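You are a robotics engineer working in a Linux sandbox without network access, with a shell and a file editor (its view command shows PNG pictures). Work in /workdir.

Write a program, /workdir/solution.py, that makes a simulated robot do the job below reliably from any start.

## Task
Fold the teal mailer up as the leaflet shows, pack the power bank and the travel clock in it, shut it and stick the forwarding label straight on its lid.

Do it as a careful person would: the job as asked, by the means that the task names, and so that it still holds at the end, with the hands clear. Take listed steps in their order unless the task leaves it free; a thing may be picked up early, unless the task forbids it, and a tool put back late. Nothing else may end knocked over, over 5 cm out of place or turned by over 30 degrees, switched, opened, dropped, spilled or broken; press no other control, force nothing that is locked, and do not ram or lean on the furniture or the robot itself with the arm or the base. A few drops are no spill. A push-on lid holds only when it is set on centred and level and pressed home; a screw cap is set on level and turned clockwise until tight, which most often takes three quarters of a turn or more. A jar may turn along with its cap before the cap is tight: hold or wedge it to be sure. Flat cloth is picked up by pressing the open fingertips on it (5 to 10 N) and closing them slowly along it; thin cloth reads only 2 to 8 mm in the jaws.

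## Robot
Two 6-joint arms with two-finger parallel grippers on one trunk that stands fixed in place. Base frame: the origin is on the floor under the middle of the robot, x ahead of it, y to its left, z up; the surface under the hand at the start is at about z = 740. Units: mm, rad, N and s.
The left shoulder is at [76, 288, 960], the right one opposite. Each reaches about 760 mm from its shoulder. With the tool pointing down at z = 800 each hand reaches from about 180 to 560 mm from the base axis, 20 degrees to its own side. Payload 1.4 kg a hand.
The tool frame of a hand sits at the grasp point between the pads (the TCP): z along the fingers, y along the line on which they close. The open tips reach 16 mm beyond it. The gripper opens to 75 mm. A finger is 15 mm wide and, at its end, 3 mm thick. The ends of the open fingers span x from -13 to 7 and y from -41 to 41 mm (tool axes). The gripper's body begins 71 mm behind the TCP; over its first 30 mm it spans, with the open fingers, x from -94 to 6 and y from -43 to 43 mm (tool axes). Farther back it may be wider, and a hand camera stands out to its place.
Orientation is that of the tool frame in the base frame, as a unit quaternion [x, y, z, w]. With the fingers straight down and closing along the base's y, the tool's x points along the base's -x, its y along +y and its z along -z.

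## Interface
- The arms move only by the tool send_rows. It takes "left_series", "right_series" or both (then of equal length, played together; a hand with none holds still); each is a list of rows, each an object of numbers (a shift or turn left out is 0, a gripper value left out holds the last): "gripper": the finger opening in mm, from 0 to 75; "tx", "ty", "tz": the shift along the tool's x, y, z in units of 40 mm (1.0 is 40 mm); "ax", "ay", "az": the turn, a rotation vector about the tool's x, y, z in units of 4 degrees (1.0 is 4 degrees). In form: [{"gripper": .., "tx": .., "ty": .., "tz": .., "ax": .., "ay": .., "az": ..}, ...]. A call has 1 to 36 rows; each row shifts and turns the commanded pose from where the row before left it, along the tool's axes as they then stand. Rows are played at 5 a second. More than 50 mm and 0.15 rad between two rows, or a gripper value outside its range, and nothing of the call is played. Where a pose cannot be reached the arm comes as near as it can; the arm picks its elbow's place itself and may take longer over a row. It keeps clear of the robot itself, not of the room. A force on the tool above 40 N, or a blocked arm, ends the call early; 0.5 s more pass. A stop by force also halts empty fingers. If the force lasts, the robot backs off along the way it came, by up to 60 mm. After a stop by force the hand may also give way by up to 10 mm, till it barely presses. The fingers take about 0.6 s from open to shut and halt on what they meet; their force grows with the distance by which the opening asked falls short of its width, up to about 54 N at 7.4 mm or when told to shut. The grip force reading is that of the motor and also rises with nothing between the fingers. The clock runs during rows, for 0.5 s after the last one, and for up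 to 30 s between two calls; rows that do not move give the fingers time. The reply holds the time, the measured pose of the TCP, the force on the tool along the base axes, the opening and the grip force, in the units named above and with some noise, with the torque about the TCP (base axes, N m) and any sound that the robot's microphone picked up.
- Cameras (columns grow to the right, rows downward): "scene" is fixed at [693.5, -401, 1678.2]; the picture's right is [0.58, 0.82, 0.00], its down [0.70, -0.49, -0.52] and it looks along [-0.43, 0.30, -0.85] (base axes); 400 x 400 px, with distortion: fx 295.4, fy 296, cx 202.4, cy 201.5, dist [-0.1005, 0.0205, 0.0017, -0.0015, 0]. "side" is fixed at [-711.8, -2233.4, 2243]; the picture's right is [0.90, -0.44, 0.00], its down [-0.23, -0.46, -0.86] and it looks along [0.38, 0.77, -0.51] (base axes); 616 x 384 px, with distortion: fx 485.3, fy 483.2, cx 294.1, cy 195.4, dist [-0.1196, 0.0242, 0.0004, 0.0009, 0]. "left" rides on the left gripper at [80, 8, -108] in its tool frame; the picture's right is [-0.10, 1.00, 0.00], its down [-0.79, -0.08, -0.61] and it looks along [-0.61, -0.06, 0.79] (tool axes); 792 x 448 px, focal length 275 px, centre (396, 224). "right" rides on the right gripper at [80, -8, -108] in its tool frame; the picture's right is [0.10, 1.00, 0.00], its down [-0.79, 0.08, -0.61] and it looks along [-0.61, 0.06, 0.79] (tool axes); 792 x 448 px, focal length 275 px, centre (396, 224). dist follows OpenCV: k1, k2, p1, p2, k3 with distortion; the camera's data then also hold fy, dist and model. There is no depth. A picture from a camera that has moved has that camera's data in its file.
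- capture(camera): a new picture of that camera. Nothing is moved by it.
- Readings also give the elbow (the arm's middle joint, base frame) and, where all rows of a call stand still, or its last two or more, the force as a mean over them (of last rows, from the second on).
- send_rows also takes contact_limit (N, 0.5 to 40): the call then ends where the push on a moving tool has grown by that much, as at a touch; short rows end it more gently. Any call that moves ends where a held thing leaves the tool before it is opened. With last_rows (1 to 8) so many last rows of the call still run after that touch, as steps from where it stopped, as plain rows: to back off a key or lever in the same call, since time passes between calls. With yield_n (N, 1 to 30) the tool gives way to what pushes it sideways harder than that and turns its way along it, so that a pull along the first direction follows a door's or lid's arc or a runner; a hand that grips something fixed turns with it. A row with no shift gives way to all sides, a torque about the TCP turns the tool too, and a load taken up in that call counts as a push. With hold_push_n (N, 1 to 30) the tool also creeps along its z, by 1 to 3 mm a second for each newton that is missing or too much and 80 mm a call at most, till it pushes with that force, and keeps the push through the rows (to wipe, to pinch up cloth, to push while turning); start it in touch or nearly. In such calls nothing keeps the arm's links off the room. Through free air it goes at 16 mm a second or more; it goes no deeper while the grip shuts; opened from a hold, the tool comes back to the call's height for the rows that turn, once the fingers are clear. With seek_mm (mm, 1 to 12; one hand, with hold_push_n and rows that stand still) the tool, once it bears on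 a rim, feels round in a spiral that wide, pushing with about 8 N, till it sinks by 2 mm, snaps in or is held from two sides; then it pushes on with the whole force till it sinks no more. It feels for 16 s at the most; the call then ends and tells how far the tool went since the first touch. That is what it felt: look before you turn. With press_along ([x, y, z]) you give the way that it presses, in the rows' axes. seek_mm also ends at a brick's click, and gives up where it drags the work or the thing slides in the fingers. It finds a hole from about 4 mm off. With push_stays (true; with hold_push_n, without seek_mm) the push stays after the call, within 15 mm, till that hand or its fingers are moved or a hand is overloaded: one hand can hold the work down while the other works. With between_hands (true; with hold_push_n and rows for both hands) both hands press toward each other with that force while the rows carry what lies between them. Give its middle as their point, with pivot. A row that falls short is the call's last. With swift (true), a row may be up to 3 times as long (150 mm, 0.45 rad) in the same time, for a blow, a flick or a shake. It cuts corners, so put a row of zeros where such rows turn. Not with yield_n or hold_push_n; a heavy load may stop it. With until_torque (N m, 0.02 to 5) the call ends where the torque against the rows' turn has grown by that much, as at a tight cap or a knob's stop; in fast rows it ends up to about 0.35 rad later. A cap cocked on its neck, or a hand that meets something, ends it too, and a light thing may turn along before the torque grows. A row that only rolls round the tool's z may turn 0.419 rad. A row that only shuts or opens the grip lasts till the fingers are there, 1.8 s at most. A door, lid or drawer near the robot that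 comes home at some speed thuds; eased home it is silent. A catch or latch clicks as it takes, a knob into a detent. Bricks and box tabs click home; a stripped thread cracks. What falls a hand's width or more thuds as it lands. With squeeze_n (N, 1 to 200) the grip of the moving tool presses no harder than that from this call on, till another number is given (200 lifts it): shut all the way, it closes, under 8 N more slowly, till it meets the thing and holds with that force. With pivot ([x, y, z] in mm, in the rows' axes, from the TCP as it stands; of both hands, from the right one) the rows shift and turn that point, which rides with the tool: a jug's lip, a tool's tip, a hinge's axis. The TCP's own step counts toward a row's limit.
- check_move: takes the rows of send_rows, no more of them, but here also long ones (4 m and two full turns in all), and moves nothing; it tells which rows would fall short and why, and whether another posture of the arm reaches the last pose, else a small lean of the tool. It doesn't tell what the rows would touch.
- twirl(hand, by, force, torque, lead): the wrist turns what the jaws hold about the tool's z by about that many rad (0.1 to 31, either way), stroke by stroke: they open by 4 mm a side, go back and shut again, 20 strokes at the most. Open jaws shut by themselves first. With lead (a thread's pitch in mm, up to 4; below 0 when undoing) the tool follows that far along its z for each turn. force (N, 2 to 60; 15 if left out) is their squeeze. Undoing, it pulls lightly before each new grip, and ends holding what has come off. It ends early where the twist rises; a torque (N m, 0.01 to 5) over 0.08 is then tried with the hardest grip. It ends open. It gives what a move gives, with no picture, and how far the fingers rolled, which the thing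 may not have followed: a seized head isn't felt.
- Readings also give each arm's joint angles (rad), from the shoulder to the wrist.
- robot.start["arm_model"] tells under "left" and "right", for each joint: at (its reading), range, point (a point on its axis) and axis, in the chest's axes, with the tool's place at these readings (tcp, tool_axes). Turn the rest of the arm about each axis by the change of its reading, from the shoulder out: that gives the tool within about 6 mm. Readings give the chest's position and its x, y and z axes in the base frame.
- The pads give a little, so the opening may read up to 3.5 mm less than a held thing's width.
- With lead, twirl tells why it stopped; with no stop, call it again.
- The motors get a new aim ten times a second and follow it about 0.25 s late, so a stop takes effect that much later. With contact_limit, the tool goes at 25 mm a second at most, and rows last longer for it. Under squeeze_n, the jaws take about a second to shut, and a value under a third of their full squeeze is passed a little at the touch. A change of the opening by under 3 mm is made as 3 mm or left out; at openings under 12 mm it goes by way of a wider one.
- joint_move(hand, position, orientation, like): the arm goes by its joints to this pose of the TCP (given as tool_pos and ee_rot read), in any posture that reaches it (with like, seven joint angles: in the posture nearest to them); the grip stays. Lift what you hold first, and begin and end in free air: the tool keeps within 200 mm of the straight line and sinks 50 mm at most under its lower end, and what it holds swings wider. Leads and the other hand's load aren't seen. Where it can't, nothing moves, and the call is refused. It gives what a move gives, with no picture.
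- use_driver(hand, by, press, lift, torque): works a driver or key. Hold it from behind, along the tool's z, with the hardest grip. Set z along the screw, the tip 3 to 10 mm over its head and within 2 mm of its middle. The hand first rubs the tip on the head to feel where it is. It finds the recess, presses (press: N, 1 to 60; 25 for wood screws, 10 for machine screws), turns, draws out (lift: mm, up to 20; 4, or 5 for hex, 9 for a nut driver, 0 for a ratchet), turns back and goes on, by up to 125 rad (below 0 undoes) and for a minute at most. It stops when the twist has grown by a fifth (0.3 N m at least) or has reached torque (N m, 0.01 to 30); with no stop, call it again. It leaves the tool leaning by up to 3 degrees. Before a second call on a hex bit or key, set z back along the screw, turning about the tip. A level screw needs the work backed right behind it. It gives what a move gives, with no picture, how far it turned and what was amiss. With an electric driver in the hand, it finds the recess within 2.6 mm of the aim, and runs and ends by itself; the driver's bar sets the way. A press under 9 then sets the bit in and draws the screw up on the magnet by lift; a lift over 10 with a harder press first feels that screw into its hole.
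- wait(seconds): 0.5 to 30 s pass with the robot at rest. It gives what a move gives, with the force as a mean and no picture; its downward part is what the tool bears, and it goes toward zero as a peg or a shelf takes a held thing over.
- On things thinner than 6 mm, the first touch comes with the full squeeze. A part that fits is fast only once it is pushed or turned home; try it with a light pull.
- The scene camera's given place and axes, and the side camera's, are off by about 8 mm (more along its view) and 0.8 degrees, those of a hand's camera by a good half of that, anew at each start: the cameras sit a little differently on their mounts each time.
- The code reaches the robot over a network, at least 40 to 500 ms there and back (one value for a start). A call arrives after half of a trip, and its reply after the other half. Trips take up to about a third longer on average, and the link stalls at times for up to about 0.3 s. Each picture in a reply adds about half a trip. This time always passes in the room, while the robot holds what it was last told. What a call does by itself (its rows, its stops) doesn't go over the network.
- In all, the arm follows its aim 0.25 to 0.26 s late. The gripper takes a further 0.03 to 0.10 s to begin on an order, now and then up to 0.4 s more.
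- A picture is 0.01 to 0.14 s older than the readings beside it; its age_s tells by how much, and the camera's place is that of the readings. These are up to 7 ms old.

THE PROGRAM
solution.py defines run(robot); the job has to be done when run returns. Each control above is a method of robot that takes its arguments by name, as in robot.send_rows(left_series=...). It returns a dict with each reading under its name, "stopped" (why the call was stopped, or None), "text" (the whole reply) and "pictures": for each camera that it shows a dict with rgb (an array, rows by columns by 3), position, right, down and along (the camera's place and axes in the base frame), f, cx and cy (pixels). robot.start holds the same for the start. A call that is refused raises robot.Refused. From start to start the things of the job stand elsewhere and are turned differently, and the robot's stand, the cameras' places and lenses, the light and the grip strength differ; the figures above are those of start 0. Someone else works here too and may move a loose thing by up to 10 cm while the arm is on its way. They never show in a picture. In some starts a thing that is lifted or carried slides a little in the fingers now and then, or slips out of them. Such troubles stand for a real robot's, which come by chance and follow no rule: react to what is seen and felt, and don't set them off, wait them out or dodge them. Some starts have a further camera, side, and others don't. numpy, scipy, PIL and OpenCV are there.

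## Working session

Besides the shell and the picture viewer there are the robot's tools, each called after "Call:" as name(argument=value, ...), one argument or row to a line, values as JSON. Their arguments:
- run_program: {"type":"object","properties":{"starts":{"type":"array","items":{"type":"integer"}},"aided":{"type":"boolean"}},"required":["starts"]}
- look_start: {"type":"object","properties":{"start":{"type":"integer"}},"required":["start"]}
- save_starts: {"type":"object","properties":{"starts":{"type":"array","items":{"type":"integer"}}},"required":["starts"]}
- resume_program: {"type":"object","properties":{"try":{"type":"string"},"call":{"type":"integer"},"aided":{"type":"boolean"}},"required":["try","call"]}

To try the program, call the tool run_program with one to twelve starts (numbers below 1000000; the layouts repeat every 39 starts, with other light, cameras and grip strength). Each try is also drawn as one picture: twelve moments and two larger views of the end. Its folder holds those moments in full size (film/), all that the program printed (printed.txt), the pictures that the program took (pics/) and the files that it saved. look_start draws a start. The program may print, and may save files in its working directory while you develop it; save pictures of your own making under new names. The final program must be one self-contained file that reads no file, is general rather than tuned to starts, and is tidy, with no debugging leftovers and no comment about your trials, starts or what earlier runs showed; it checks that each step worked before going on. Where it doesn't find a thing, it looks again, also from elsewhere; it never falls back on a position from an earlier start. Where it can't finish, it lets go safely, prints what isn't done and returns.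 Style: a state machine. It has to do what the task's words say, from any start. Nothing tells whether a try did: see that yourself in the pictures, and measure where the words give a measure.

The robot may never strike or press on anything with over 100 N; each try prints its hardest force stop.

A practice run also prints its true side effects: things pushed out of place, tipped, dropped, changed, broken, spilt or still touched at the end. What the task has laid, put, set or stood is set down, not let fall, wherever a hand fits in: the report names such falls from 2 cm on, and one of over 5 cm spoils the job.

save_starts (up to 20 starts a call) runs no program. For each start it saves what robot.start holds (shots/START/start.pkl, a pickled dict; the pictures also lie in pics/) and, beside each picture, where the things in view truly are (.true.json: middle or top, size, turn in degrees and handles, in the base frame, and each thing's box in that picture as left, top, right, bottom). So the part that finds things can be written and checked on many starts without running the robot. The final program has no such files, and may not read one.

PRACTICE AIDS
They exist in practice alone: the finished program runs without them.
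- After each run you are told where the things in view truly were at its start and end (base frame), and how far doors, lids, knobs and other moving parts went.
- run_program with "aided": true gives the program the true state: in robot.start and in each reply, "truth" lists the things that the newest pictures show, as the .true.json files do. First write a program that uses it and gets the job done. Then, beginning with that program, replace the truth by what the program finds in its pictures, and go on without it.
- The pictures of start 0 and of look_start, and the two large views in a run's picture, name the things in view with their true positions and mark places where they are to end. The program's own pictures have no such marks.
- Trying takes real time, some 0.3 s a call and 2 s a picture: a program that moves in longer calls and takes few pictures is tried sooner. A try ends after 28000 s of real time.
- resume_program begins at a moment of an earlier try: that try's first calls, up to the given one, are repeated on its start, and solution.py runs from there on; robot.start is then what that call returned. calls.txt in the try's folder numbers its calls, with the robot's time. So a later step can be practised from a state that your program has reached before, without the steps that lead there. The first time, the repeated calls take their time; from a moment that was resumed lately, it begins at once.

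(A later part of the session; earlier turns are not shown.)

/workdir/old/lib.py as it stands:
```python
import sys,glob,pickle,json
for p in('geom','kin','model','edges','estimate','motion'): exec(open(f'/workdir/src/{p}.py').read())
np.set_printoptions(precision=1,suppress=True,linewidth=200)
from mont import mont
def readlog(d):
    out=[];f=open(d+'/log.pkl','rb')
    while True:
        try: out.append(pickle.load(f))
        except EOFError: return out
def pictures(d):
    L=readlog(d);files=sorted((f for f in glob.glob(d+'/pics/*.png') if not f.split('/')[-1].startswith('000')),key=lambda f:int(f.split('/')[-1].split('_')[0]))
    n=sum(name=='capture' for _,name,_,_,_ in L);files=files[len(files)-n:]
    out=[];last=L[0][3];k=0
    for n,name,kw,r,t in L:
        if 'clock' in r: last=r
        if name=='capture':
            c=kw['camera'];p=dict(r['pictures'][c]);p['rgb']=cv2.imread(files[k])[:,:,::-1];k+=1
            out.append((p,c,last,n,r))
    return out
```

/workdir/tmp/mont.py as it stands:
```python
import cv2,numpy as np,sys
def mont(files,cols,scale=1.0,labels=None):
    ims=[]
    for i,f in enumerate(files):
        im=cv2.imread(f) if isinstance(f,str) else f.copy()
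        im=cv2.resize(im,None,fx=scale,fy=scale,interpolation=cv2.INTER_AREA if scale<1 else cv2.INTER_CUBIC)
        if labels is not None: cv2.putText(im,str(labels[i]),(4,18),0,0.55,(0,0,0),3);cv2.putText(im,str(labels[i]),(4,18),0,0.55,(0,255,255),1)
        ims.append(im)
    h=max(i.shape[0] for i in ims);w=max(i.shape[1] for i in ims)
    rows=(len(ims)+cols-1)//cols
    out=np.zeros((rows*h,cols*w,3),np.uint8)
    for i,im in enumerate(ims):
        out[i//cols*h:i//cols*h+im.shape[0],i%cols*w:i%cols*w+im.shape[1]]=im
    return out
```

```bash
cd /workdir; cat src/dev.py; cat exp.py; cat build.sh last.sh brief.sh
```

```text
import pickle, time, sys, os, warnings
warnings.filterwarnings('ignore', category=RuntimeWarning)
np.set_printoptions(precision=1, suppress=True, linewidth=200)
DEV = open('dev.txt', 'w')

class Log:
    def __init__(s, robot):
        s.robot = robot; s.start = robot.start; s.Refused = robot.Refused; s.n = 0; s.truth = {}
        s.f = open('log.pkl', 'wb'); s.dump('start', {}, robot.start)
    def dump(s, name, kw, r):
        r = dict(r); r['pictures'] = {c: {k: v for k, v in p.items() if k != 'rgb'} for c, p in r.get('pictures', {}).items()}
        s.now = {t['name']: t for t in r.get('truth', [])}; s.truth.update(s.now)
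        pickle.dump((s.n, name, kw, r, time.time()), s.f); s.f.flush()
        for l in r.get('text', '').split('\n'):
            if 'short' in l or 'stopped' in l or 'sound' in l or 'hear' in l or 'click' in l: print('   !!', s.n, l, file=DEV, flush=True)
    def __getattr__(s, name):
        def call(**kw):
            s.n += 1
            r = getattr(s.robot, name)(**kw); s.dump(name, kw, r); return r
        return call

SHORT = {'teal mailer ' + k: v for k, v in {'front wall': 'front', 'back wall': 'back', 'lid': 'lid', 'tuck flap': 'tuck', **{f'{a} {b}': c + d for a, d in (('left', 'L'), ('right', 'R')) for b, c in (('front ear', 'front_ear'), ('back ear', 'back_ear'), ('lid wing', 'wing'), ('outer wall', 'outer'), ('wall top', 'top'), ('inner wall', 'inner'))}}.items()}
def true_angles(log): return {SHORT[n]: t['now'] for n, t in log.now.items() if n in SHORT}
HOME = {'left': [230, 330, 960], 'right': [230, -330, 960]}


class Lab:
    def __init__(s, robot, resume=None):
        s.robot = Log(robot)
        st = pickle.load(open(resume, 'rb')) if resume else None
        if st: s.robot.start = st['start']; s.robot.n = st['n']
        s.first = {k: v for k, v in s.robot.start.items() if k != 'pictures'}
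        s.rig = Rig(s.robot); s.arms = s.rig.arms
        s.belief = Belief({h: s.arms[h].model for h in HANDS}); s.planner = Planner(s.arms, s.belief); s.extra = {}
        if st:
            s.belief.adopt(st['mean'], st['cov']); s.robot.truth.update(st['truth']); s.extra = st.get('extra', {})
            for h in HANDS: s.arms[h].__dict__.update(st['arms'][h])
        s.place_things()

    def place_things(s):
        for n in ('power bank', 'travel clock', 'forwarding label'):
            t = s.robot.truth.get(n)
            if t and n == 'forwarding label': s.planner.blocks['feeder'] = Block(frame(rot_z(t['yaw'] + 90), t['centre']) @ frame(None, (36, 0, -37)), (72, 61, 39))
            elif t and np.hypot(*(np.array(t['centre'])[:2] - s.robot.truth['teal mailer']['centre'][:2])) > 80: s.planner.blocks[n] = Block(frame(rot_z(t['yaw']), t['centre']), np.array(t['size']) / 2)

    def say(s, *a):
        print(s.robot.n, *a, file=DEV, flush=True)

    def save(s, name):
        arms = {h: {k: v for k, v in a.__dict__.items() if k not in ('chain', 'model')} for h, a in s.arms.items()}
        pickle.dump(dict(start=s.first, n=s.robot.n, mean=s.belief.mean, cov=s.belief.cov, arms=arms, truth=s.robot.truth, extra=s.extra), open(f'ck_{name}.pkl', 'wb'))
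        s.say('checkpoint', name)

    def tip(s, hand, point=TIP_END):
        return apply(inverse(s.belief.box()) @ s.arms[hand].tool, point)

    def state(s, tag='', hand=None, cams=()):
        for c in cams: s.robot.capture(camera=c)
        m = s.robot.now.get('teal mailer', {})
        s.say(tag, *([f'tip {s.tip(hand)} w {s.arms[hand].width} F {s.arms[hand].force}'] if hand else []), '|', m.get('centre'), m.get('yaw'), m.get('tilt'),
              ' '.join(f'{k}={v:.0f}' for k, v in sorted(true_angles(s.robot).items()) if abs(v) > 5.5).replace('ront', '').replace('ack', '').replace('_ear', 'e').replace('uter', '').replace('nner', '').replace('top', 't'))

    def travel(s, hand, goal, opening=None):
        arm = s.arms[hand]
        path = s.planner.route(hand, goal, max(arm.width, opening or 0))
        s.rig.play({hand: (arm.commands(path), opening)}, rest=2)

    def home(s, *hands):
        for h in hands or HANDS: s.travel(h, frame(DOWN, HOME[h]), WIDE)

    def leg(s, stroke, name, part=slice(None), openings=None, **kw):
        leg, box = stroke.legs[name], s.belief.box()
        return s.rig.move(stroke.hand, box @ leg.poses[part], leg.openings[part] if openings is None else openings, rotate(box[:3, :3], leg.forces[part]), leg.point, **kw)

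    def look(s, hand, shift=0, twist=0, true_shape=True, reaches=(20, 14, 9, 6, 4, 3)):
        shot = s.rig.shot(hand)
        if true_shape:
            for k, v in true_angles(s.robot).items(): s.belief.expect(k, v, 1.0)
        s.belief.loosen(shift, twist)
        mean, cov, ed = s.belief.fit([shot], reaches); s.belief.adopt(mean, cov)
        s.say('look', hand, *([len(ed[0].miss), ed[0].sought, np.median(abs(ed[0].miss)).round(2)] if ed else []), s.belief.mean[s.belief.PLACE], 'true', s.robot.truth['teal mailer']['centre'], s.robot.truth['teal mailer']['yaw'])

    def true_shape(s, cam='scene'):
        s.robot.capture(camera=cam)
        for k, v in true_angles(s.robot).items(): s.belief.expect(k, v, 1.0)

    def calibrate(s, count=6):
        m = s.robot.truth['teal mailer']; c = np.array(m['centre']); rng = np.random.default_rng(2)
        s.belief.put(c[0], c[1], m['yaw'], 15, 3)
        s.home()
        shots = {h: [] for h in HANDS}
        for h in HANDS:
            arm, sg = s.arms[h], SIDE[h]
            while len(shots[h]) < count:
                p = c + [rng.uniform(-130, 100), sg*rng.uniform(-40, 200), 0]; p[2] = rng.uniform(800, 900)
                R = rot_z(-sg*rng.uniform(-40, 110)) @ rot_y(rng.uniform(-30, 25)) @ rot_x(rng.uniform(-35, 35)) @ DOWN
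                cam = p + R @ [80, 0, -108]; v = R @ unit([-.45, 0, .89])
                hit = cam + v*(740-cam[2])/v[2]
                if v[2] > -0.4 or np.linalg.norm(hit-c) > 130 or p[0] < 280 or (p[2] < 860 and p[1] > 170): continue
                if arm.model.solve(frame(R, p))[1] < 8: continue
                s.travel(h, frame(R, p), WIDE); s.rig.grip(h, WIDE); shots[h].append(s.rig.shot(h))
            s.home(h)
            s.say(h, 'tips', s.belief.see_fingertips(h, shots[h][0].view, fingertip_pixels([x.view for x in shots[h]])))
        for i in range(count):
            for h in HANDS:
                mean, cov, ed = s.belief.fit([shots[h][i]], (30, 20, 14, 9, 6, 4, 3) if i < 3 else (9, 6, 4, 3)); s.belief.adopt(mean, cov)
        s.say('calibrated', s.belief.mean[s.belief.PLACE])

    def choose(s, *families, **kw):
        t = time.time(); found = s.planner.strokes(families, s.belief.box(), s.belief.shape, **kw)
        if not found: raise Setback('no stroke')
        s.say('chose', found[0].hand, {k: round(float(v[0])) for k, v in found[0].values.items()}, 'margin', round(found[0].margin), f'{time.time() - t:.1f}s')
        return found[0]

    def pair(s, works, holds):
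        t = time.time(); w, h, score = s.planner.pair(works, holds, s.belief.box(), s.belief.shape)
        if w is None: raise Setback('no pair')
        s.say('pair', w.hand, {k: round(float(v[0])) for k, v in w.values.items()}, round(w.margin), 'hold', {k: round(float(v[0])) for k, v in h.values.items()}, round(h.margin), 'score', round(score), f'{time.time() - t:.1f}s')
        return w, h

    def hold(s, st):
        near = st.legs['near']; s.travel(st.hand, s.belief.box() @ near.poses[0], near.openings[0])
        s.leg(st, 'near', part=slice(1, 2), rest=1); s.leg(st, 'press', rest=1)

    def unhold(s, st):
        leg, box = st.legs['press'], s.belief.box()
        s.rig.move(st.hand, box @ np.r_[leg.poses[::-1], st.legs['near'].poses[::-1]], None, np.r_[leg.forces[::-1], np.zeros((2, 3))], leg.point)

    def probe(s, tag, st, name):
        leg = next(iter(st.legs.values())); arm = s.arms[st.hand]; s.robot.capture(camera=s.extra.get('cam', st.hand))
        K = s.belief.box() @ BLANK.crease(name, s.belief.shape); p = apply(inverse(K) @ arm.tool, leg.point)
        s.state(f'{tag} tip {p} r {np.hypot(p[0], p[2]):.0f} a {np.degrees(np.arctan2(p[2], p[0])):.0f} w {arm.width} F {K[:3, :3].T @ arm.force}')

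    def pinch(L, name, roll, leans, alongs, push=14, squeeze=8, gap=5, hands=HANDS):
        st = L.choose(Family(pinch_stroke(name, push, None, gap, 0.15), side=(1, -1), lean=leans, roll=[roll], along=alongs), hands=hands); h = st.hand; arm = L.arms[h]
        side = st.values['side'][0]; lean = st.values['lean'][0]; K = BLANK.crease(name, L.belief.shape)
        def tips(): return ' '.join(str(apply(inverse(L.belief.box() @ K) @ arm.tool, fingertip(lean, s * side * arm.width / 2))) for s in (-1, 1))
        def state(tag, cams=()): L.state(f'{tag} {tips()} w {arm.width} F {(L.belief.box() @ K)[:3, :3].T @ arm.force}', cams=cams)
        near = st.legs['near']; L.travel(h, L.belief.box() @ near.poses[0], WIDE); L.look(h, 1, .3)
        L.leg(st, 'near', part=slice(1, 2), rest=2); L.rig.settle(h, L.belief.box() @ near.poses[1], near.point)
        L.leg(st, 'press', rest=2)
        L.leg(st, 'shut', openings=54, squeeze_n=squeeze, rest=3); state('shut')
        try:
            L.leg(st, 'roll', part=slice(0, 3), openings=54, angle=7); state('top', [h])
            L.leg(st, 'roll', part=slice(3, 5), openings=54, angle=7); state('back', [h])
            L.leg(st, 'open', rest=2)
        except Setback as e: L.say(e); L.rig.grip(h, WIDE)
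        L.leg(st, 'leave', squeeze_n=200); L.look(h, 2, .5); state('done')
        return h

    def bite(L, w, name):
        near = w.legs['near']; L.travel(w.hand, L.belief.box() @ near.poses[0], near.openings[0]); L.look(w.hand, 2, .5); w.reshape(L.belief.shape); near = w.legs['near']
        L.leg(w, 'near', part=slice(1, 2), rest=2); L.rig.settle(w.hand, L.belief.box() @ near.poses[1], near.point)
        L.leg(w, 'in', step=6, rest=1); L.probe('in', w, name)
        L.leg(w, 'shut', rest=3); L.probe('shut', w, name)

    def sync(L, hand):
        """place from truth, refined by a look"""
        L.true_shape(); m = L.robot.truth['teal mailer']; off = L.extra.setdefault('off', np.zeros(3))
        if L.robot.now: L.belief.put(m['centre'][0] + off[0], m['centre'][1] + off[1], m['yaw'] + off[2], 4, 1.5)
        L.look(hand)

    def fold(L, w, name, iron=True):
        L.leg(w, 'over', step=10); L.probe('over', w, name)
        if iron:
            L.leg(w, 'iron', rest=3); L.probe('iron', w, name)
            for _ in range(3): L.robot.wait(seconds=5); L.probe('dwell', w, name)
        L.leg(w, 'back', step=8, rest=2); L.probe('back', w, name)
        L.rig.grip(w.hand, 36); L.leg(w, 'leave'); L.belief.expect(name, 88, 3); L.sync(w.hand); L.state('folded')

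    def poke(L, w, name):
        near = w.legs['near']; L.travel(w.hand, L.belief.box() @ near.poses[0], 0); L.look(w.hand, 2, .5); w.reshape(L.belief.shape); near = w.legs['near']
        L.leg(w, 'near', part=slice(1, 2), rest=2); L.rig.settle(w.hand, L.belief.box() @ near.poses[1], near.point)
        L.leg(w, 'over', part=slice(0, 7), step=8); L.follow(w, 'over', name, part=slice(7, 9))
        L.leg(w, 'back', step=8)
        L.leg(w, 'leave'); L.belief.expect(name, 84, 3); L.look(w.hand, 2, .5); L.state('poked')

    def follow(L, w, name, tag, offset=None, tolerance=4, most=22, part=slice(None)):
        leg, box, arm = w.legs[name], L.belief.box(), L.arms[w.hand]; offset = np.zeros(3) if offset is None else offset
        for pose, opening, force in list(zip(box @ leg.poses, leg.openings, rotate(box[:3, :3], leg.forces)))[part]:
            for _ in range(3):
                L.rig.move(w.hand, frame(None, offset) @ pose, opening, force, leg.point, step=8)
                error = apply(pose, leg.point) - apply(arm.tool, leg.point)
                offset = offset + 0.8 * error; offset *= min(1, most / np.linalg.norm(offset))
                if np.linalg.norm(error) < tolerance: break
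            L.probe(f'{name} e {box[:3, :3].T @ error} o {box[:3, :3].T @ offset}', w, tag)
        return offset

    def nudge(L, w):
        near = w.legs['near']; L.travel(w.hand, L.belief.box() @ near.poses[0], 0); L.leg(w, 'near', part=slice(1, 2)); L.leg(w, 'push', step=8, rest=2); L.state('pushed', cams=['scene'])
        L.leg(w, 'leave', step=6); L.belief.expect('back', 87, 2); L.true_shape(); L.state('nudged')

    def tilt(L, s, deg):
        p = np.array([-s * FLOOR_X, 0, 0]); h = L.extra['holder']
        goal = L.belief.box() @ placed(rot_y(-s * deg), p, p) @ L.extra['grip']
        L.rig.move(h, goal, step=6, angle=3, rest=2); L.rig.settle(h, goal); L.state('tilted', h, ['scene'])

    def drag(L, w, x, y, yaw):
        """carry the box by the flap just bitten"""
        p = L.belief.mean[L.belief.PLACE]; a = p[[0, 1, 5]].copy(); b = np.array([x, y, a[2] + wrap(yaw - a[2])]); grip = w.legs['shut'].poses[-1]; goals = []
        for t in np.linspace(0, 1, 7)[1:]:
            p[[0, 1, 5]] = a + t * (b - a); goals.append(L.belief.box() @ grip)
        L.rig.move(w.hand, goals, step=12, angle=4, rest=2); L.rig.settle(w.hand, goals[-1]); L.state('dragged', w.hand, ['scene'])

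    def clamp(L, st):
        near = st.legs['near']; h = st.hand; L.travel(h, L.belief.box() @ near.poses[0], near.openings[0]); L.look(h, 2, .5); st.reshape(L.belief.shape); near = st.legs['near']
        L.leg(st, 'near', part=slice(1, 2), rest=1); L.leg(st, 'in', rest=2); L.rig.settle(h, L.belief.box() @ st.legs['in'].poses[-1])
        L.rig.grip(h, 0, rest=3); L.extra['grip'] = inverse(L.belief.box()) @ L.arms[h].tool; L.extra['holder'] = h; L.state('clamped', h, [h])

    def shift(L, x=None, y=None, yaw=None, lift=0, press=0):
        h = L.extra['holder']; p = L.belief.mean[L.belief.PLACE]
        if x is not None: p[0], p[1], p[5] = x, y, yaw
        i = L.belief.PLACE.start
        for k, v, sp in ((2, 741.4 + lift, 4 if lift else .05), (3, 0, 3 if lift else .02), (4, 0, 3 if lift else .02)): L.belief.reset(i + k, v, sp)
        goal = L.belief.box() @ L.extra['grip']
        L.rig.move(h, goal, step=12, angle=4, rest=2)
        if press: L.rig.move(h, [goal] * 3, forces=np.array([.4, .8, 1])[:, None] * press * -UP, rest=2)
        else: L.rig.settle(h, goal)
        L.state('shifted', h, ['scene'])

    def upright(L, deg, press=7):
        K = BLANK.crease('front', L.belief.shape); d = deg - L.belief.angle('front')
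        L.extra['grip'] = K @ frame(rot_y(-d)) @ inverse(K) @ L.extra['grip']; L.belief.expect('front', deg, 1)
        L.rig.move(L.extra['holder'], L.belief.box() @ L.extra['grip'], forces=-press * UP, angle=3, rest=2); L.state('upright', L.extra['holder'], ['scene'])

    def unclamp(L):
        h = L.extra['holder']; L.rig.move(h, L.belief.box() @ L.extra['grip'], rest=1); L.rig.grip(h, 30); L.rig.move(h, L.arms[h].tool @ frame(None, (0, 0, -65))); L.sync(h)

    def carry(L, x, y, yaw, hands=HANDS, keep=False, sides=(1, -1), alongs=(-40, 0, 40), leans=(-15, 0, 15, 30)):
        fam = Family(clamp_stroke('front'), side=sides, lean=leans, along=alongs); target = frame(rot_z(yaw), (x, y, 741.4)); best = None
< truncated 19 characters >.planner.strokes([fam], L.belief.box(), L.belief.shape, hands, count=20):
            a = st.score; L.planner.rate(st, target)
            if best is None or min(a, st.score) > best[0]: best = min(a, st.score), st
        L.say('carry', best[1].hand, best[1].values, best[0]); L.clamp(best[1]); L.shift(x, y, yaw)
        if not keep: L.unclamp()
        return best[1].hand


def run(robot):
    import traceback
    try: trial(robot)
    except Exception: print(''.join(l for l in traceback.format_exc().splitlines(True) if not l.strip().startswith(('~', '^')))[-900:], file=DEV, flush=True)


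def watch(L, h, target, distance=190, tries=400):
    """put a hand's camera where it sees target"""
    arm = L.arms[h]; rng = np.random.default_rng(1); best = []
    for _ in range(tries):
        d = unit(rot_z(rng.uniform(0, 360)) @ rot_y(rng.uniform(15, 50)) @ X); up = rot_exp(d * rng.uniform(-3.1, 3.1)) @ UP
        C = frame(np.c_[unit(cross(d, up)), cross(d, unit(cross(d, up))), d] @ rot_x(-18), target - distance * rng.uniform(1, 1.5) * d)
        T = C @ inverse(arm.model.mount); q, spare = arm.model.solve(T)
        if spare < 5: continue
        balls = Bulk.centres(arm.model.links(q), WIDE)
        gap = min(L.planner.room_gaps(balls).min(), Bulk.between(balls, L.arms[OTHER[h]].balls).min() - 30, (BLANK.gaps(L.belief.box() @ BLANK.frames(L.belief.shape), balls).min(0) - Bulk.RADII).min())
        if gap > 20: best.append((np.linalg.norm(C[:3, 3] - target), T))
    L.travel(h, min(best, key=lambda b: b[0])[1], WIDE)
def pokes(ear):
    al = 1 if ear in ('back_earR', 'front_earL') else -1
    return [Family(poke_stroke(ear, 40, 2.2, 156), up=(1, -1), along=[al * 90], lean=(20, 32, 45, 58), twist=range(0, 360, 30), first=(-35, -20, -5), last=(15, 30, 45))]
CL = [Family(clamp_stroke('front'), side=(1, -1), lean=(-15, 0, 15, 30), along=(-40, -20, 0, 20, 40))]

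def low(ear, end=152):
    al = 1 if ear in ('back_earR', 'front_earL') else -1
    return [Family(poke_stroke(ear, 40, 2.2, end, .5), up=[al], along=[al * 76, al * 82], lean=(35, 45, 55), twist=range(0, 360, 30), first=(-20, -5, 10), last=(15, 30))]

def fixed(st): return [Family(st.family.build, **{k: list(v) for k, v in st.values.items()})]

def roll(L, end, hold, nudge=True):
    s = 1 if end == 'R' else -1; name = 'outer' + end
    sh = L.belief.shape.copy(); L.belief.expect('back', 88, 1)
    w, h = L.pair([Family(roll_stroke(end), side=(1, -1), lean=(10, 20, 30), along=(-15, 0, 15), first=[35])], hold)
    L.belief.expect('back', sh[2], 1); L.clamp(h); L.shift(press=5); L.upright(89, 5)
    if nudge: L.nudge(L.choose(Family(nudge_stroke(end, upright=104), lean=(20, 35, 50, 60), slope=(50, 65, 80, 90), twist=range(0, 360, 30)), hands=[w.hand]))
    L.tilt(s, 8)
    near = w.legs['near']; L.travel(w.hand, L.belief.box() @ near.poses[0], 4); L.leg(w, 'near', part=slice(1, 2), rest=1)
    L.rig.move(w.hand, L.belief.box() @ near.poses[1] @ frame(None, (0, 0, 30)), step=6, rest=2)
    L.shift(press=7); L.leg(w, 'up', part=slice(0, 5), step=8); L.probe('up', w, name); L.look(w.hand, 3, 1); L.extra['roll'] = w.values; L.save('up' + end)
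    L.leg(w, 'up', part=slice(5, 8), step=8); L.probe('up', w, name)
    offset = L.follow(w, 'over', name); L.save('over' + end)
    for i in range(3): L.leg(w, 'down', part=slice(i, i + 1), step=5, rest=1); L.probe('down', w, name)
    L.leg(w, 'shut', step=4, rest=2, squeeze_n=20); L.probe('shut', w, name)
    L.rig.grip(w.hand, 0, squeeze_n=30, rest=5); L.probe('shut', w, name)
    T = L.arms[w.hand].tool; L.rig.grip(w.hand, 20, rest=1); L.rig.move(w.hand, frame(None, 16 * UP) @ T, rest=1); L.rig.grip(w.hand, 0, squeeze_n=7, rest=6); L.probe('light', w, name)
    L.rig.move(w.hand, [T] * 2, forces=-10 * UP, step=3, rest=2); L.probe('slid', w, name); L.rig.move(w.hand, [T] * 2, rest=1)
    L.rig.grip(w.hand, 30, squeeze_n=200); L.probe('open', w, name); L.leg(w, 'leave'); L.look(w.hand, 2, .5); L.state('rolled'); L.home(w.hand)
    L.unclamp(); L.home(h.hand); L.sync(h.hand); L.state('free'); L.save('rolled' + end)

def WP(e): return [Family(poke_stroke('wing'+e,40,3.5,160),up=[SIGN[e]],along=[SIGN[e]*172],lean=(20,35,50,65),twist=range(0,360,30),first=(-35,-20,-5),last=(15,30,45,70))]
def SC(*ends): return [Family(clamp_stroke('outer'+e),side=(1,-1),lean=(15,30,45,55),along=(-20,0,20)) for e in ends]
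TK=[Family(tuck_stroke(85),side=(1,-1),lean=(-30,-15,0,15,30),along=(-25,0,25),slope=[3],back=(5,10,15))]
CS=[Family(close_stroke(112, 37),side=(1,-1),lean=(-30,-15,0,15,30),along=(-25,0,25))]

def spot(L, name):
    t = L.robot.truth[name]; return inverse(L.belief.box()) @ frame(rot_z(t['yaw']), (t['centre'][0] - 2, t['centre'][1] + 1, 740))

def lift(L, name, half, h, families):
    for _ in range(5):
        t = L.robot.truth[name]; take = None
        for k, values in enumerate(families):
            try: take = L.choose(Family(thing_stroke(spot(L, name), half), **values), hands=[h]); break
            except Setback: pass
        near = take.legs['near']; L.travel(h, L.belief.box() @ near.poses[0], near.openings[0])
        L.leg(take, 'near', part=slice(1, 2), rest=1); L.rig.settle(h, L.belief.box() @ near.poses[1], near.point); L.robot.capture(camera=h)
        if np.linalg.norm(np.array(L.robot.truth[name]['centre']) - t['centre']) < 3: break
    L.leg(take, 'in', step=8, rest=2); L.rig.settle(h, L.belief.box() @ take.legs['in'].poses[0], near.point)
    L.say('gripped', L.rig.grip(h, 0, squeeze_n=25, rest=6)); L.robot.capture(camera=h)
    L.leg(take, 'near', part=slice(None, None, -1), openings=0, rest=1); L.robot.capture(camera=h); L.say(L.arms[h].width, L.robot.now.get(name))
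    return take, k

def lower(L, name, put):
    h = put.hand; near = put.legs['near']; L.travel(h, frame(None, 25 * UP) @ L.belief.box() @ near.poses[0], 0); L.look(h, 2, .5)
    L.leg(put, 'near', openings=0, rest=1); L.rig.settle(h, L.belief.box() @ near.poses[1], near.point); L.probe('over', put, 'outerR')
    L.leg(put, 'in', openings=0, step=5, rest=2); L.probe('down', put, 'outerR'); L.say(L.robot.now.get(name))
    L.rig.grip(h, near.openings[0], squeeze_n=200); L.leg(put, 'near', part=slice(None, None, -1), rest=1); L.robot.capture(camera=h); L.say(L.robot.now.get(name))

def pack(L, name, x):
    t = L.robot.truth[name]; half = np.array(t['size']) / 2; del L.planner.blocks[name]
    put = L.choose(Family(thing_stroke(frame(None, (x, 4, 1.4)), half, 8), facing=(1, -1), lean=(30, 35), tilt=[-np.sign(x) * 10], skew=[0], along=[0]), hands=['right']); h = put.hand
    direct = dict(facing=(1, -1), lean=put.values['lean'], tilt=(0, 5, -5), skew=(0, 10, -10), along=[0])
    wide = dict(facing=(1, -1), lean=(25, 35, 45), tilt=(0, 5, -5, 10, -10), skew=(0, 10, -10, 18, -18), along=[0, 15, -15])
    take, k = lift(L, name, half, h, [direct, wide])
    if k:
        same = {n: list(v) for n, v in take.values.items()}
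        park = L.choose(*[Family(thing_stroke(inverse(L.belief.box()) @ frame(rot_z(yaw), (480, -380, 740)), half), **same) for yaw in range(0, 360, 30) if abs(wrap(2 * (yaw - 90))) < 70], hands=[h])
        lower(L, name, park); lift(L, name, half, h, [direct])
    lower(L, name, put)

def CW(e): return [Family(curl_stroke('wing'+e,33,4),side=(1,-1),lean=(-50,-35,-20,0,20,35,50),along=[SIGN[e]*165],first=(-35,-20,0),last=(0,12))]
def wing(L, e):
    name = 'wing' + e
    w, h = L.pair(CW(e), SC('R', 'L') + CL); L.clamp(h); L.shift(press=6)
    near = w.legs['near']; L.travel(w.hand, L.belief.box() @ near.poses[0], near.openings[0]); L.look(w.hand, 2, .5); w.reshape(L.belief.shape); near = w.legs['near']
    L.leg(w, 'near', part=slice(1, 2), rest=1); L.rig.settle(w.hand, L.belief.box() @ near.poses[1], near.point)
    L.follow(w, 'over', name, part=slice(1, 8), tolerance=6, most=12)
    L.leg(w, 'shut', step=5, rest=3, squeeze_n=15); L.probe('shut', w, name)
    L.leg(w, 'back', step=6, squeeze_n=200); L.probe('back', w, name); L.leg(w, 'leave'); L.belief.expect(name, 88, 3); L.look(w.hand, 2, .5); L.state('curled')
    L.home(w.hand); L.unclamp(); L.home(h.hand); L.state('free'); L.save(name)

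def tuck(L):
    w = L.choose(*TK); L.bite(w, 'tuck')
    L.leg(w, 'over', step=8, rest=2); L.probe('over', w, 'tuck'); L.state(cams=['scene']); L.leg(w, 'back', step=8, rest=2); L.probe('back', w, 'tuck')
    L.rig.grip(w.hand, 36); L.leg(w, 'leave'); L.belief.expect('tuck', 60, 3); L.sync(w.hand); L.state('tucked'); L.home(w.hand); L.state('free'); L.save('tuck')

def vee(L, w, tag):
    L.robot.capture(camera='scene'); a = true_angles(L.robot); m = L.robot.truth['teal mailer']; arm = L.arms[w.hand]
    for k in ('lid', 'tuck'):
        if k in a: L.belief.expect(k, a[k], 1)
    off = L.extra['off']
    K = frame(rot_z(m['yaw'] + off[2]), (m['centre'][0] + off[0], m['centre'][1] + off[1], 741.4)) @ BLANK.crease('tuck', L.belief.shape); side, lean = w.values['side'][0], w.values['lean'][0]
    A, B = (apply(inverse(K) @ arm.tool, fingertip(lean, s * side * arm.width / 2)) for s in (1, -1))
    L.say(tag, 'lid', a.get('lid'), 'tuck', a.get('tuck'), 'A', A, 'B r %.0f a %.0f' % (np.hypot(B[0], B[2]), np.degrees(np.arctan2(B[2], B[0]))), 'w', arm.width, 'F', K[:3, :3].T @ arm.force, m['centre'], m['yaw'], m['tilt'])
    return L.belief.angle('lid'), L.belief.angle('tuck')

def close(L):
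    w = L.choose(*CS); h = w.hand; arm = L.arms[h]
    near = w.legs['near']; L.travel(w.hand, L.belief.box() @ near.poses[0], near.openings[0]); L.look(w.hand, 2, .5); w.reshape(L.belief.shape); near = w.legs['near']
    m = L.robot.truth['teal mailer']; L.extra['off'] = L.belief.mean[L.belief.PLACE][[0, 1, 5]] - [*m['centre'][:2], m['yaw']]
    L.leg(w, 'near', part=slice(1, 2), rest=1); L.rig.settle(w.hand, L.belief.box() @ near.poses[1], near.point)
    offset = np.zeros(3); tight = 0
    def go(name, i, radial=True, times=3):
        nonlocal offset
        leg = w.legs[name]
        for _ in range(times):
            box = L.belief.box(); pose = box @ leg.poses[i]
            L.rig.move(h, frame(None, offset) @ pose, leg.openings[i] - tight, box[:3, :3] @ leg.forces[i], leg.point, step=7, rest=1)
            error = apply(pose, leg.point) - apply(arm.tool, leg.point)
            if not radial:
                u = (box @ BLANK.crease('tuck', leg.shape[i]))[:3, 0]; error -= u * (u @ error)
            offset = offset + 0.8 * error; offset *= min(1, 22 / np.linalg.norm(offset))
            if np.linalg.norm(error) < 3: break
        return vee(L, w, f'{name}{i} e {box[:3, :3].T @ error} o {box[:3, :3].T @ offset}')
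    for i in (1, 2, 3, 4): go('over', i, times=2)
    go('shut', 0); lid, tuck = go('shut', 1); L.robot.capture(camera=h)
    def tighten(tuck):
        nonlocal tight
        for _ in range(3):
            if tuck >= 107: break
            tight += 3.1; L.rig.grip(h, arm.opening - 3.1); lid, tuck = vee(L, w, 'tighter')
    pass
    for i in range(3): lid, tuck = go('swing', i, True, 3)
    L.robot.capture(camera=h)
    for i in range(3): go('lower', i, True, 2)
    L.robot.capture(camera=h); tight = 0
    for i in range(5): go('press', i, True, 2 if i < 3 else 1)
    L.leg(w, 'leave', step=6); vee(L, w, 'left'); L.sync(w.hand); L.home(w.hand); L.state('end', cams=['scene']); L.save('closed')

TK=[Family(tuck_stroke(110),side=(1,-1),lean=(-45,-30,-15,0,15,30,45),along=(-25,0,25),slope=(3,15,30),back=(10,20,30,40))]
def tuck(L):
    w, h = L.pair(TK, SC('R', 'L') + CL); L.clamp(h); L.shift(press=6); L.bite(w, 'tuck')
    L.leg(w, 'over', step=8, rest=2); L.probe('over', w, 'tuck'); L.state(cams=['scene']); L.leg(w, 'back', step=8, rest=2); L.probe('back', w, 'tuck')
    L.rig.grip(w.hand, 36); L.leg(w, 'leave'); L.belief.expect('tuck', 60, 3); L.sync(w.hand); L.state('tucked'); L.home(w.hand); L.unclamp(); L.home(h.hand); L.state('free', cams=['scene']); L.save('tuck')

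def label(L):
    t = L.robot.truth['forwarding label']; c = np.array([555, 296, 815.]); h = 'left'; arm = L.arms[h]
    L.planner.blocks['feeder'] = Block(frame(rot_z(-37), c) @ frame(None, (49, 0, -38)), (60, 60, 37))
    edge = inverse(L.belief.box()) @ frame(rot_z(-217), c) @ frame(None, (35, 0, 0))
    w = L.choose(Family(peel_stroke(edge), side=[1], lean=[0], slope=[20]), hands=[h])
    def see(tag, *cams):
        for cam in cams: L.robot.capture(camera=cam)
        l, f = L.robot.now.get('forwarding label', {}), L.robot.now.get('label feeder', {}); m = L.robot.truth['teal mailer']
        L.say(tag, 'tip', L.tip(h), arm.width, arm.force, 'label', apply(inverse(frame(rot_z(m['yaw']), m['centre'])), l.get('centre', (0, 0, 0))), l.get('yaw', 0) - m['yaw'], l.get('tilt'), l.get('foot_top_z'), 'box', m['centre'], m['yaw'], f.get('centre'))
    near = w.legs['near']; L.travel(h, L.belief.box() @ near.poses[0], near.openings[0]); L.leg(w, 'near', part=slice(1, 2), rest=1); L.rig.settle(h, L.belief.box() @ near.poses[1], near.point)
    L.leg(w, 'in', step=6, rest=1); L.rig.settle(h, L.belief.box() @ w.legs['in'].poses[0], near.point); see('in', h)
    L.rig.grip(h, 0, rest=4); L.leg(w, 'peel', step=5, rest=4); see('peel', 'scene'); L.leg(w, 'lift', step=5, rest=1); see('lift', 'scene')
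    L.save('peeled')
    w = L.choose(Family(lay_stroke(12), facing=(90, -90), side=[1], lean=[0], slope=(20, 25, 30, 35)), hands=[h])
    near = w.legs['near']; L.travel(h, L.belief.box() @ near.poses[0], 0); L.rig.settle(h, L.belief.box() @ near.poses[0], near.point)
    watch(L, 'right', L.belief.box()[:3, 3] + (0, 0, 80)); see('near', 'right'); L.save('above')
    L.leg(w, 'near', part=slice(1, 2), rest=1); L.rig.settle(h, L.belief.box() @ near.poses[1], near.point); see('near', 'right')
    for i in range(4): L.leg(w, 'down', part=slice(i, i + 1), step=4, rest=1); L.rig.settle(h, L.belief.box() @ w.legs['down'].poses[i], near.point, 2); see('down', 'right')
    L.extra['lay'] = w.values; L.save('laid')

def trial(robot):
    L = Lab(robot); L.say('t0', time.time())
    m = L.robot.truth['teal mailer']; L.belief.put(m['centre'][0], m['centre'][1], m['yaw'], 15, 3)
    L.home(); L.robot.capture(camera='scene')
    for h in HANDS: L.robot.capture(camera=h)
    L.place_things(); L.calibrate(5)
    for h, n in (('right', 'power bank'), ('right', 'travel clock'), ('left', 'forwarding label')):
        try: watch(L, h, np.array(L.robot.truth[n]['centre']), 200); L.robot.capture(camera=h)
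        except Exception as e: L.say(n, repr(e))
    L.home(); L.save('cal'); L.say('t1', time.time())
#!/bin/bash
# usage: build.sh [extra parts in src/]; PARTS + dev + extras + exp.py
cd /workdir; for p in $(cat PARTS) dev "$@"; do cat src/$p.py; done > solution.py; cat exp.py >> solution.py
#!/bin/bash
cd /workdir/runs; d=$(ls -d [0-9]* | tail -1); echo $d; cat $d/dev.txt | cut -c1-${1:-260} | tail -${2:-80}
#!/bin/bash
/workdir/last.sh 240 ${1:-60} | sed 's/ i[LR]=[0-9]*//g; s/ o[LR]=[0-9]*//g; s/ t[LR]=[0-9]*//g; s/ [fb]e[LR]=[0-9]*//g'; date
```

```bash
cd /workdir; cat tmp/lib.py; cat tmp/lay.py; cat pics.py; ls runs | tail -12; ls runs/093_start39/pics; cat runs/093_start39/dev.txt; ls shots/5 shots/5/pics; cat shots/5/pics/000_scene.true.json | head -c 2500
```

```text
import sys,glob,pickle,json,os
PARTS=open('/workdir/PARTS').read().split()
for p in PARTS: exec(compile(open(f'/workdir/src/{p}.py').read(),p+'.py','exec'))
np.set_printoptions(precision=1,suppress=True,linewidth=200)
from mont import mont
def readlog(d):
    out=[];f=open(d+'/log.pkl','rb')
    while True:
        try: out.append(pickle.load(f))
        except EOFError: return out
def pictures(d):
    L=readlog(d);files=sorted((f for f in glob.glob(d+'/pics/*.png') if not f.split('/')[-1].startswith('000')),key=lambda f:int(f.split('/')[-1].split('_')[0]))
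    n=sum(name=='capture' for _,name,_,_,_ in L);files=files[len(files)-n:]
    out=[];last=L[0][3];k=0
    for n,name,kw,r,t in L:
        if 'clock' in r: last=r
        if name=='capture':
            c=kw['camera'];p=dict(r['pictures'][c]);p['rgb']=cv2.imread(files[k])[:,:,::-1];k+=1
            out.append((p,c,last,n,r))
    return out
from lib import *
import time
st=pickle.load(open('/workdir/shots/3/start.pkl','rb'));A={h:Arm(h,st) for h in HANDS}
B=Belief({h:A[h].model for h in HANDS});P=Planner(A,B)
FLAT=np.zeros(BLANK.count)
def box(x,y,yaw): return frame(rot_z(yaw),(x,y,TABLE_Z+CARD/2))
def show(s): return s.hand[0]+' '+' '.join(f'{k}={v[0]:.0f}' for k,v in s.values.items())+f' m={s.margin:.0f} s={s.score:.0f}'
def nm(i): return 'tip' if i%18<7 and i<36 else 'fin' if i<36 else 'palm' if i<48 else 'cyl' if i<53 else 'cam' if i<60 else 'wrist' if i<65 else 'arm'
def explain(s,bx):
    arm=A[s.hand]
    for n,leg in s.legs.items():
        q,spare=arm.model.solve(bx@leg.poses,exact=False);balls=Bulk.centres(arm.model.links(q),leg.openings)
        card=BLANK.gaps(bx@BLANK.frames(leg.shape),balls)-Bulk.RADII+Bulk.AT_WORK;card[:,leg.touches,:Bulk.FINGERS]=np.inf
        room=P.room_gaps(balls)+Bulk.AT_WORK;i=np.unravel_index(card.argmin(),card.shape);j=np.unravel_index(room.argmin(),room.shape)
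        print(f'  {n}: spare {spare.min():.0f}@{spare.argmin()} q{np.degrees(q[spare.argmin()]).round()} card {card.min():.0f}@{i[0]} {BLANK.names[i[1]]} {nm(i[2])} room {room.min():.0f}@{j[0]} {nm(j[1])} body {P.body_gap(balls).min():.0f}')
def best(fam,bx,shape,hands=HANDS,limit=300):
    out=[]
    cost,poses=fam.poses(shape)
    for h in hands:
        spare=A[h].model.solve(bx@poses,exact=False)[1].min(1);bound=np.minimum(spare,14)-cost
        for r in np.argsort(-bound)[:limit]:
            if out and max(o.score for o in out)>=bound[r]: break
            s=Stroke(fam,r,h,shape);P.rate(s,bx);out.append(s)
    return max(out,key=lambda s:s.score)
import sys,glob,cv2
sys.path.insert(0,'/workdir/tmp')
from mont import mont
import argparse
a=argparse.ArgumentParser();a.add_argument('-d',default='');a.add_argument('-c',default='');a.add_argument('-n',type=int,default=6);a.add_argument('-s',type=float,default=0.8);a.add_argument('-k',type=int,default=2);a.add_argument('-f',default='');a.add_argument('--crop',default='');a.add_argument('--film',action='store_true')
a=a.parse_args()
d=sorted(glob.glob('/workdir/runs/'+a.d+'*'))[-1]
fs=sorted(glob.glob(d+('/film/*.png' if a.film else '/pics/*'+a.c+'*.png')),key=lambda f:(len(f.split('/')[-1].split('_')[0]),f))
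if a.f: fs=[f for f in fs if f.split('/')[-1].split('_')[0].lstrip('0') in a.f.split(',')]
else: fs=fs[-a.n:]
ims=[cv2.imread(f) for f in fs]
if a.crop: x0,y0,x1,y1=map(int,a.crop.split(','));ims=[i[y0:y1,x0:x1] for i in ims]
cv2.imwrite('/workdir/tmp/a.png',mont(ims,a.k,a.s,[f.split('/')[-1][:-4] for f in fs]));print(d,[f.split('/')[-1] for f in fs])
085_start34
086_start34
087_start34
088_start34
089_start34
090_start34
091_start34
092_start34
093_start39
093_start48
093_start51
093_start68
000_left.json
000_left.png
000_right.json
000_right.png
000_scene.json
000_scene.png
000_side.json
000_side.png
004_scene.json
004_scene.png
005_left.json
005_left.png
006_right.json
006_right.png
012_left.json
012_left.png
016_left.json
016_left.png
020_left.json
020_left.png
023_left.json
023_left.png
027_left.json
027_left.png
033_right.json
033_right.png
037_right.json
037_right.png
040_right.json
040_right.png
044_right.json
044_right.png
048_right.json
048_right.png
053_right.json
053_right.png
057_right.json
057_right.png
060_left.json
060_left.png
0 t0 1798355201.8678014
23 left tips True
39 right tips True
39 calibrated [282.4  20.7 741.4  -0.   -0.  -72.2]
48 checkpoint cal
48 t1 1798355269.151089
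shots/5:
pics
start.pkl

shots/5/pics:
000_left.json
000_left.png
000_left.true.json
000_right.json
000_right.png
000_right.true.json
000_scene.json
000_scene.png
000_scene.true.json
000_side.json
000_side.png
000_side.true.json
{"time_s": 0.0, "things": [{"name": "teal mailer", "centre": [384.0, 2.0, 741.0], "size": [176.0, 113.0, 3.0], "yaw": -111.0, "tilt": 0, "foot_top_z": [740.0, 743.0], "box": [185, 212, 250, 253]}, {"name": "power bank", "centre": [559.0, -241.0, 748.0], "size": [46.0, 88.0, 17.0], "yaw": -22.0, "tilt": 0, "foot_top_z": [740.0, 757.0], "box": [182, 302, 220, 331]}, {"name": "teal mailer inside", "top": [388.0, 1.0, 743.0], "size": [132.0, 86.0], "yaw": -111.0}, {"name": "travel clock", "centre": [378.0, -275.0, 749.0], "size": [54.0, 72.0, 18.0], "yaw": 93.0, "tilt": 0, "foot_top_z": [740.0, 758.0], "box": [132, 267, 163, 295]}, {"name": "forwarding label", "centre": [374.0, 431.0, 815.0], "size": [100.0, 70.0, 0.0], "yaw": -105.0, "tilt": 0, "foot_top_z": [815.0, 816.0], "box": [278, 150, 310, 166]}, {"name": "teal mailer left front ear", "centre": [343.0, 136.0, 741.0], "handles": [[354.0, 153.0, 741.0]], "moves": "turns", "axis": [0.93, -0.36, 0.0], "pivot": [332.0, 113.0, 741.0], "now": -0.0, "shut_open": [90.0, 0.0], "box": [226, 200, 246, 212]}, {"name": "teal mailer front wall", "centre": [303.0, 34.0, 741.0], "moves": "turns", "axis": [0.36, 0.93, 0.0], "pivot": [332.0, 23.0, 741.0], "now": 0.0, "shut_open": [90.0, 0.0], "box": [180, 202, 234, 227]}, {"name": "teal mailer right inner wall", "centre": [316.0, -174.0, 741.0], "handles": [[308.0, -196.0, 741.0]], "moves": "turns", "axis": [-0.93, 0.36, 0.0], "pivot": [327.0, -145.0, 741.0], "now": 0.0, "shut_open": [90.0, 0.0], "box": [147, 235, 177, 267]}, {"name": "teal mailer right wall top",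 "centre": [328.0, -142.0, 741.0], "moves": "turns", "axis": [-0.93, 0.36, 0.0], "pivot": [330.0, -139.0, 741.0], "now": 0.0, "shut_open": [90.0, 0.0], "box": [166, 235, 179, 260]}, {"name": "teal mailer right back ear", "centre": [425.0, -132.0, 741.0], "handles": [[415.0, -148.0, 741.0]], "moves": "turns", "axis": [-0.93, 0.36, 0.0], "pivot": [436.0, -109.0, 741.0], "now": 0.0, "shut_open": [90.0, 0.0], "box": [185, 253, 209, 271]}, {"name": "teal mailer right outer wall", "centre": [341.0, -110.0, 741.0], "moves": "turns", "axis": [-0.93, 0.36, 0.0], "pivot": [352.0, -80.0, 741.0], "now": -0.0, "shut_open": [90.0, 0.0], "box": [167, 228, 199, 260]}, {"name": "teal mailer left outer wall", "centre": [428.0, 114.0, 741.0], "moves": "turns", "axis": [0.93, -0.36, 0.0], "pivot": [416.0, 85.0, 741.0], "now": -0.0, "shut_open": [90.0, 0.0], "box": [234, 207, 268, 235]}, {"name": "teal mailer left wall top", "centre
```

```bash
cd /workdir; python3 - <<'E'
import cv2, numpy as np, glob
ims=[]
for s in (39,48,51,68):
    d=f'runs/093_start{s}/pics/'
    fs=sorted(glob.glob(d+'*_left.png'))[:2]+sorted(glob.glob(d+'*_right.png'))[:2]
    print(fs)
    ims.append(np.hstack([cv2.resize(cv2.imread(f),None,fx=.55,fy=.55,interpolation=cv2.INTER_AREA) for f in fs]))
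cv2.imwrite('tmp/a.png',np.vstack(ims))
E
```

```text
['runs/093_start39/pics/000_left.png', 'runs/093_start39/pics/005_left.png', 'runs/093_start39/pics/000_right.png', 'runs/093_start39/pics/006_right.png']
['runs/093_start48/pics/000_left.png', 'runs/093_start48/pics/005_left.png', 'runs/093_start48/pics/000_right.png', 'runs/093_start48/pics/006_right.png']
['runs/093_start51/pics/000_left.png', 'runs/093_start51/pics/005_left.png', 'runs/093_start51/pics/000_right.png', 'runs/093_start51/pics/006_right.png']
['runs/093_start68/pics/000_left.png', 'runs/093_start68/pics/005_left.png', 'runs/093_start68/pics/000_right.png', 'runs/093_start68/pics/006_right.png']
```

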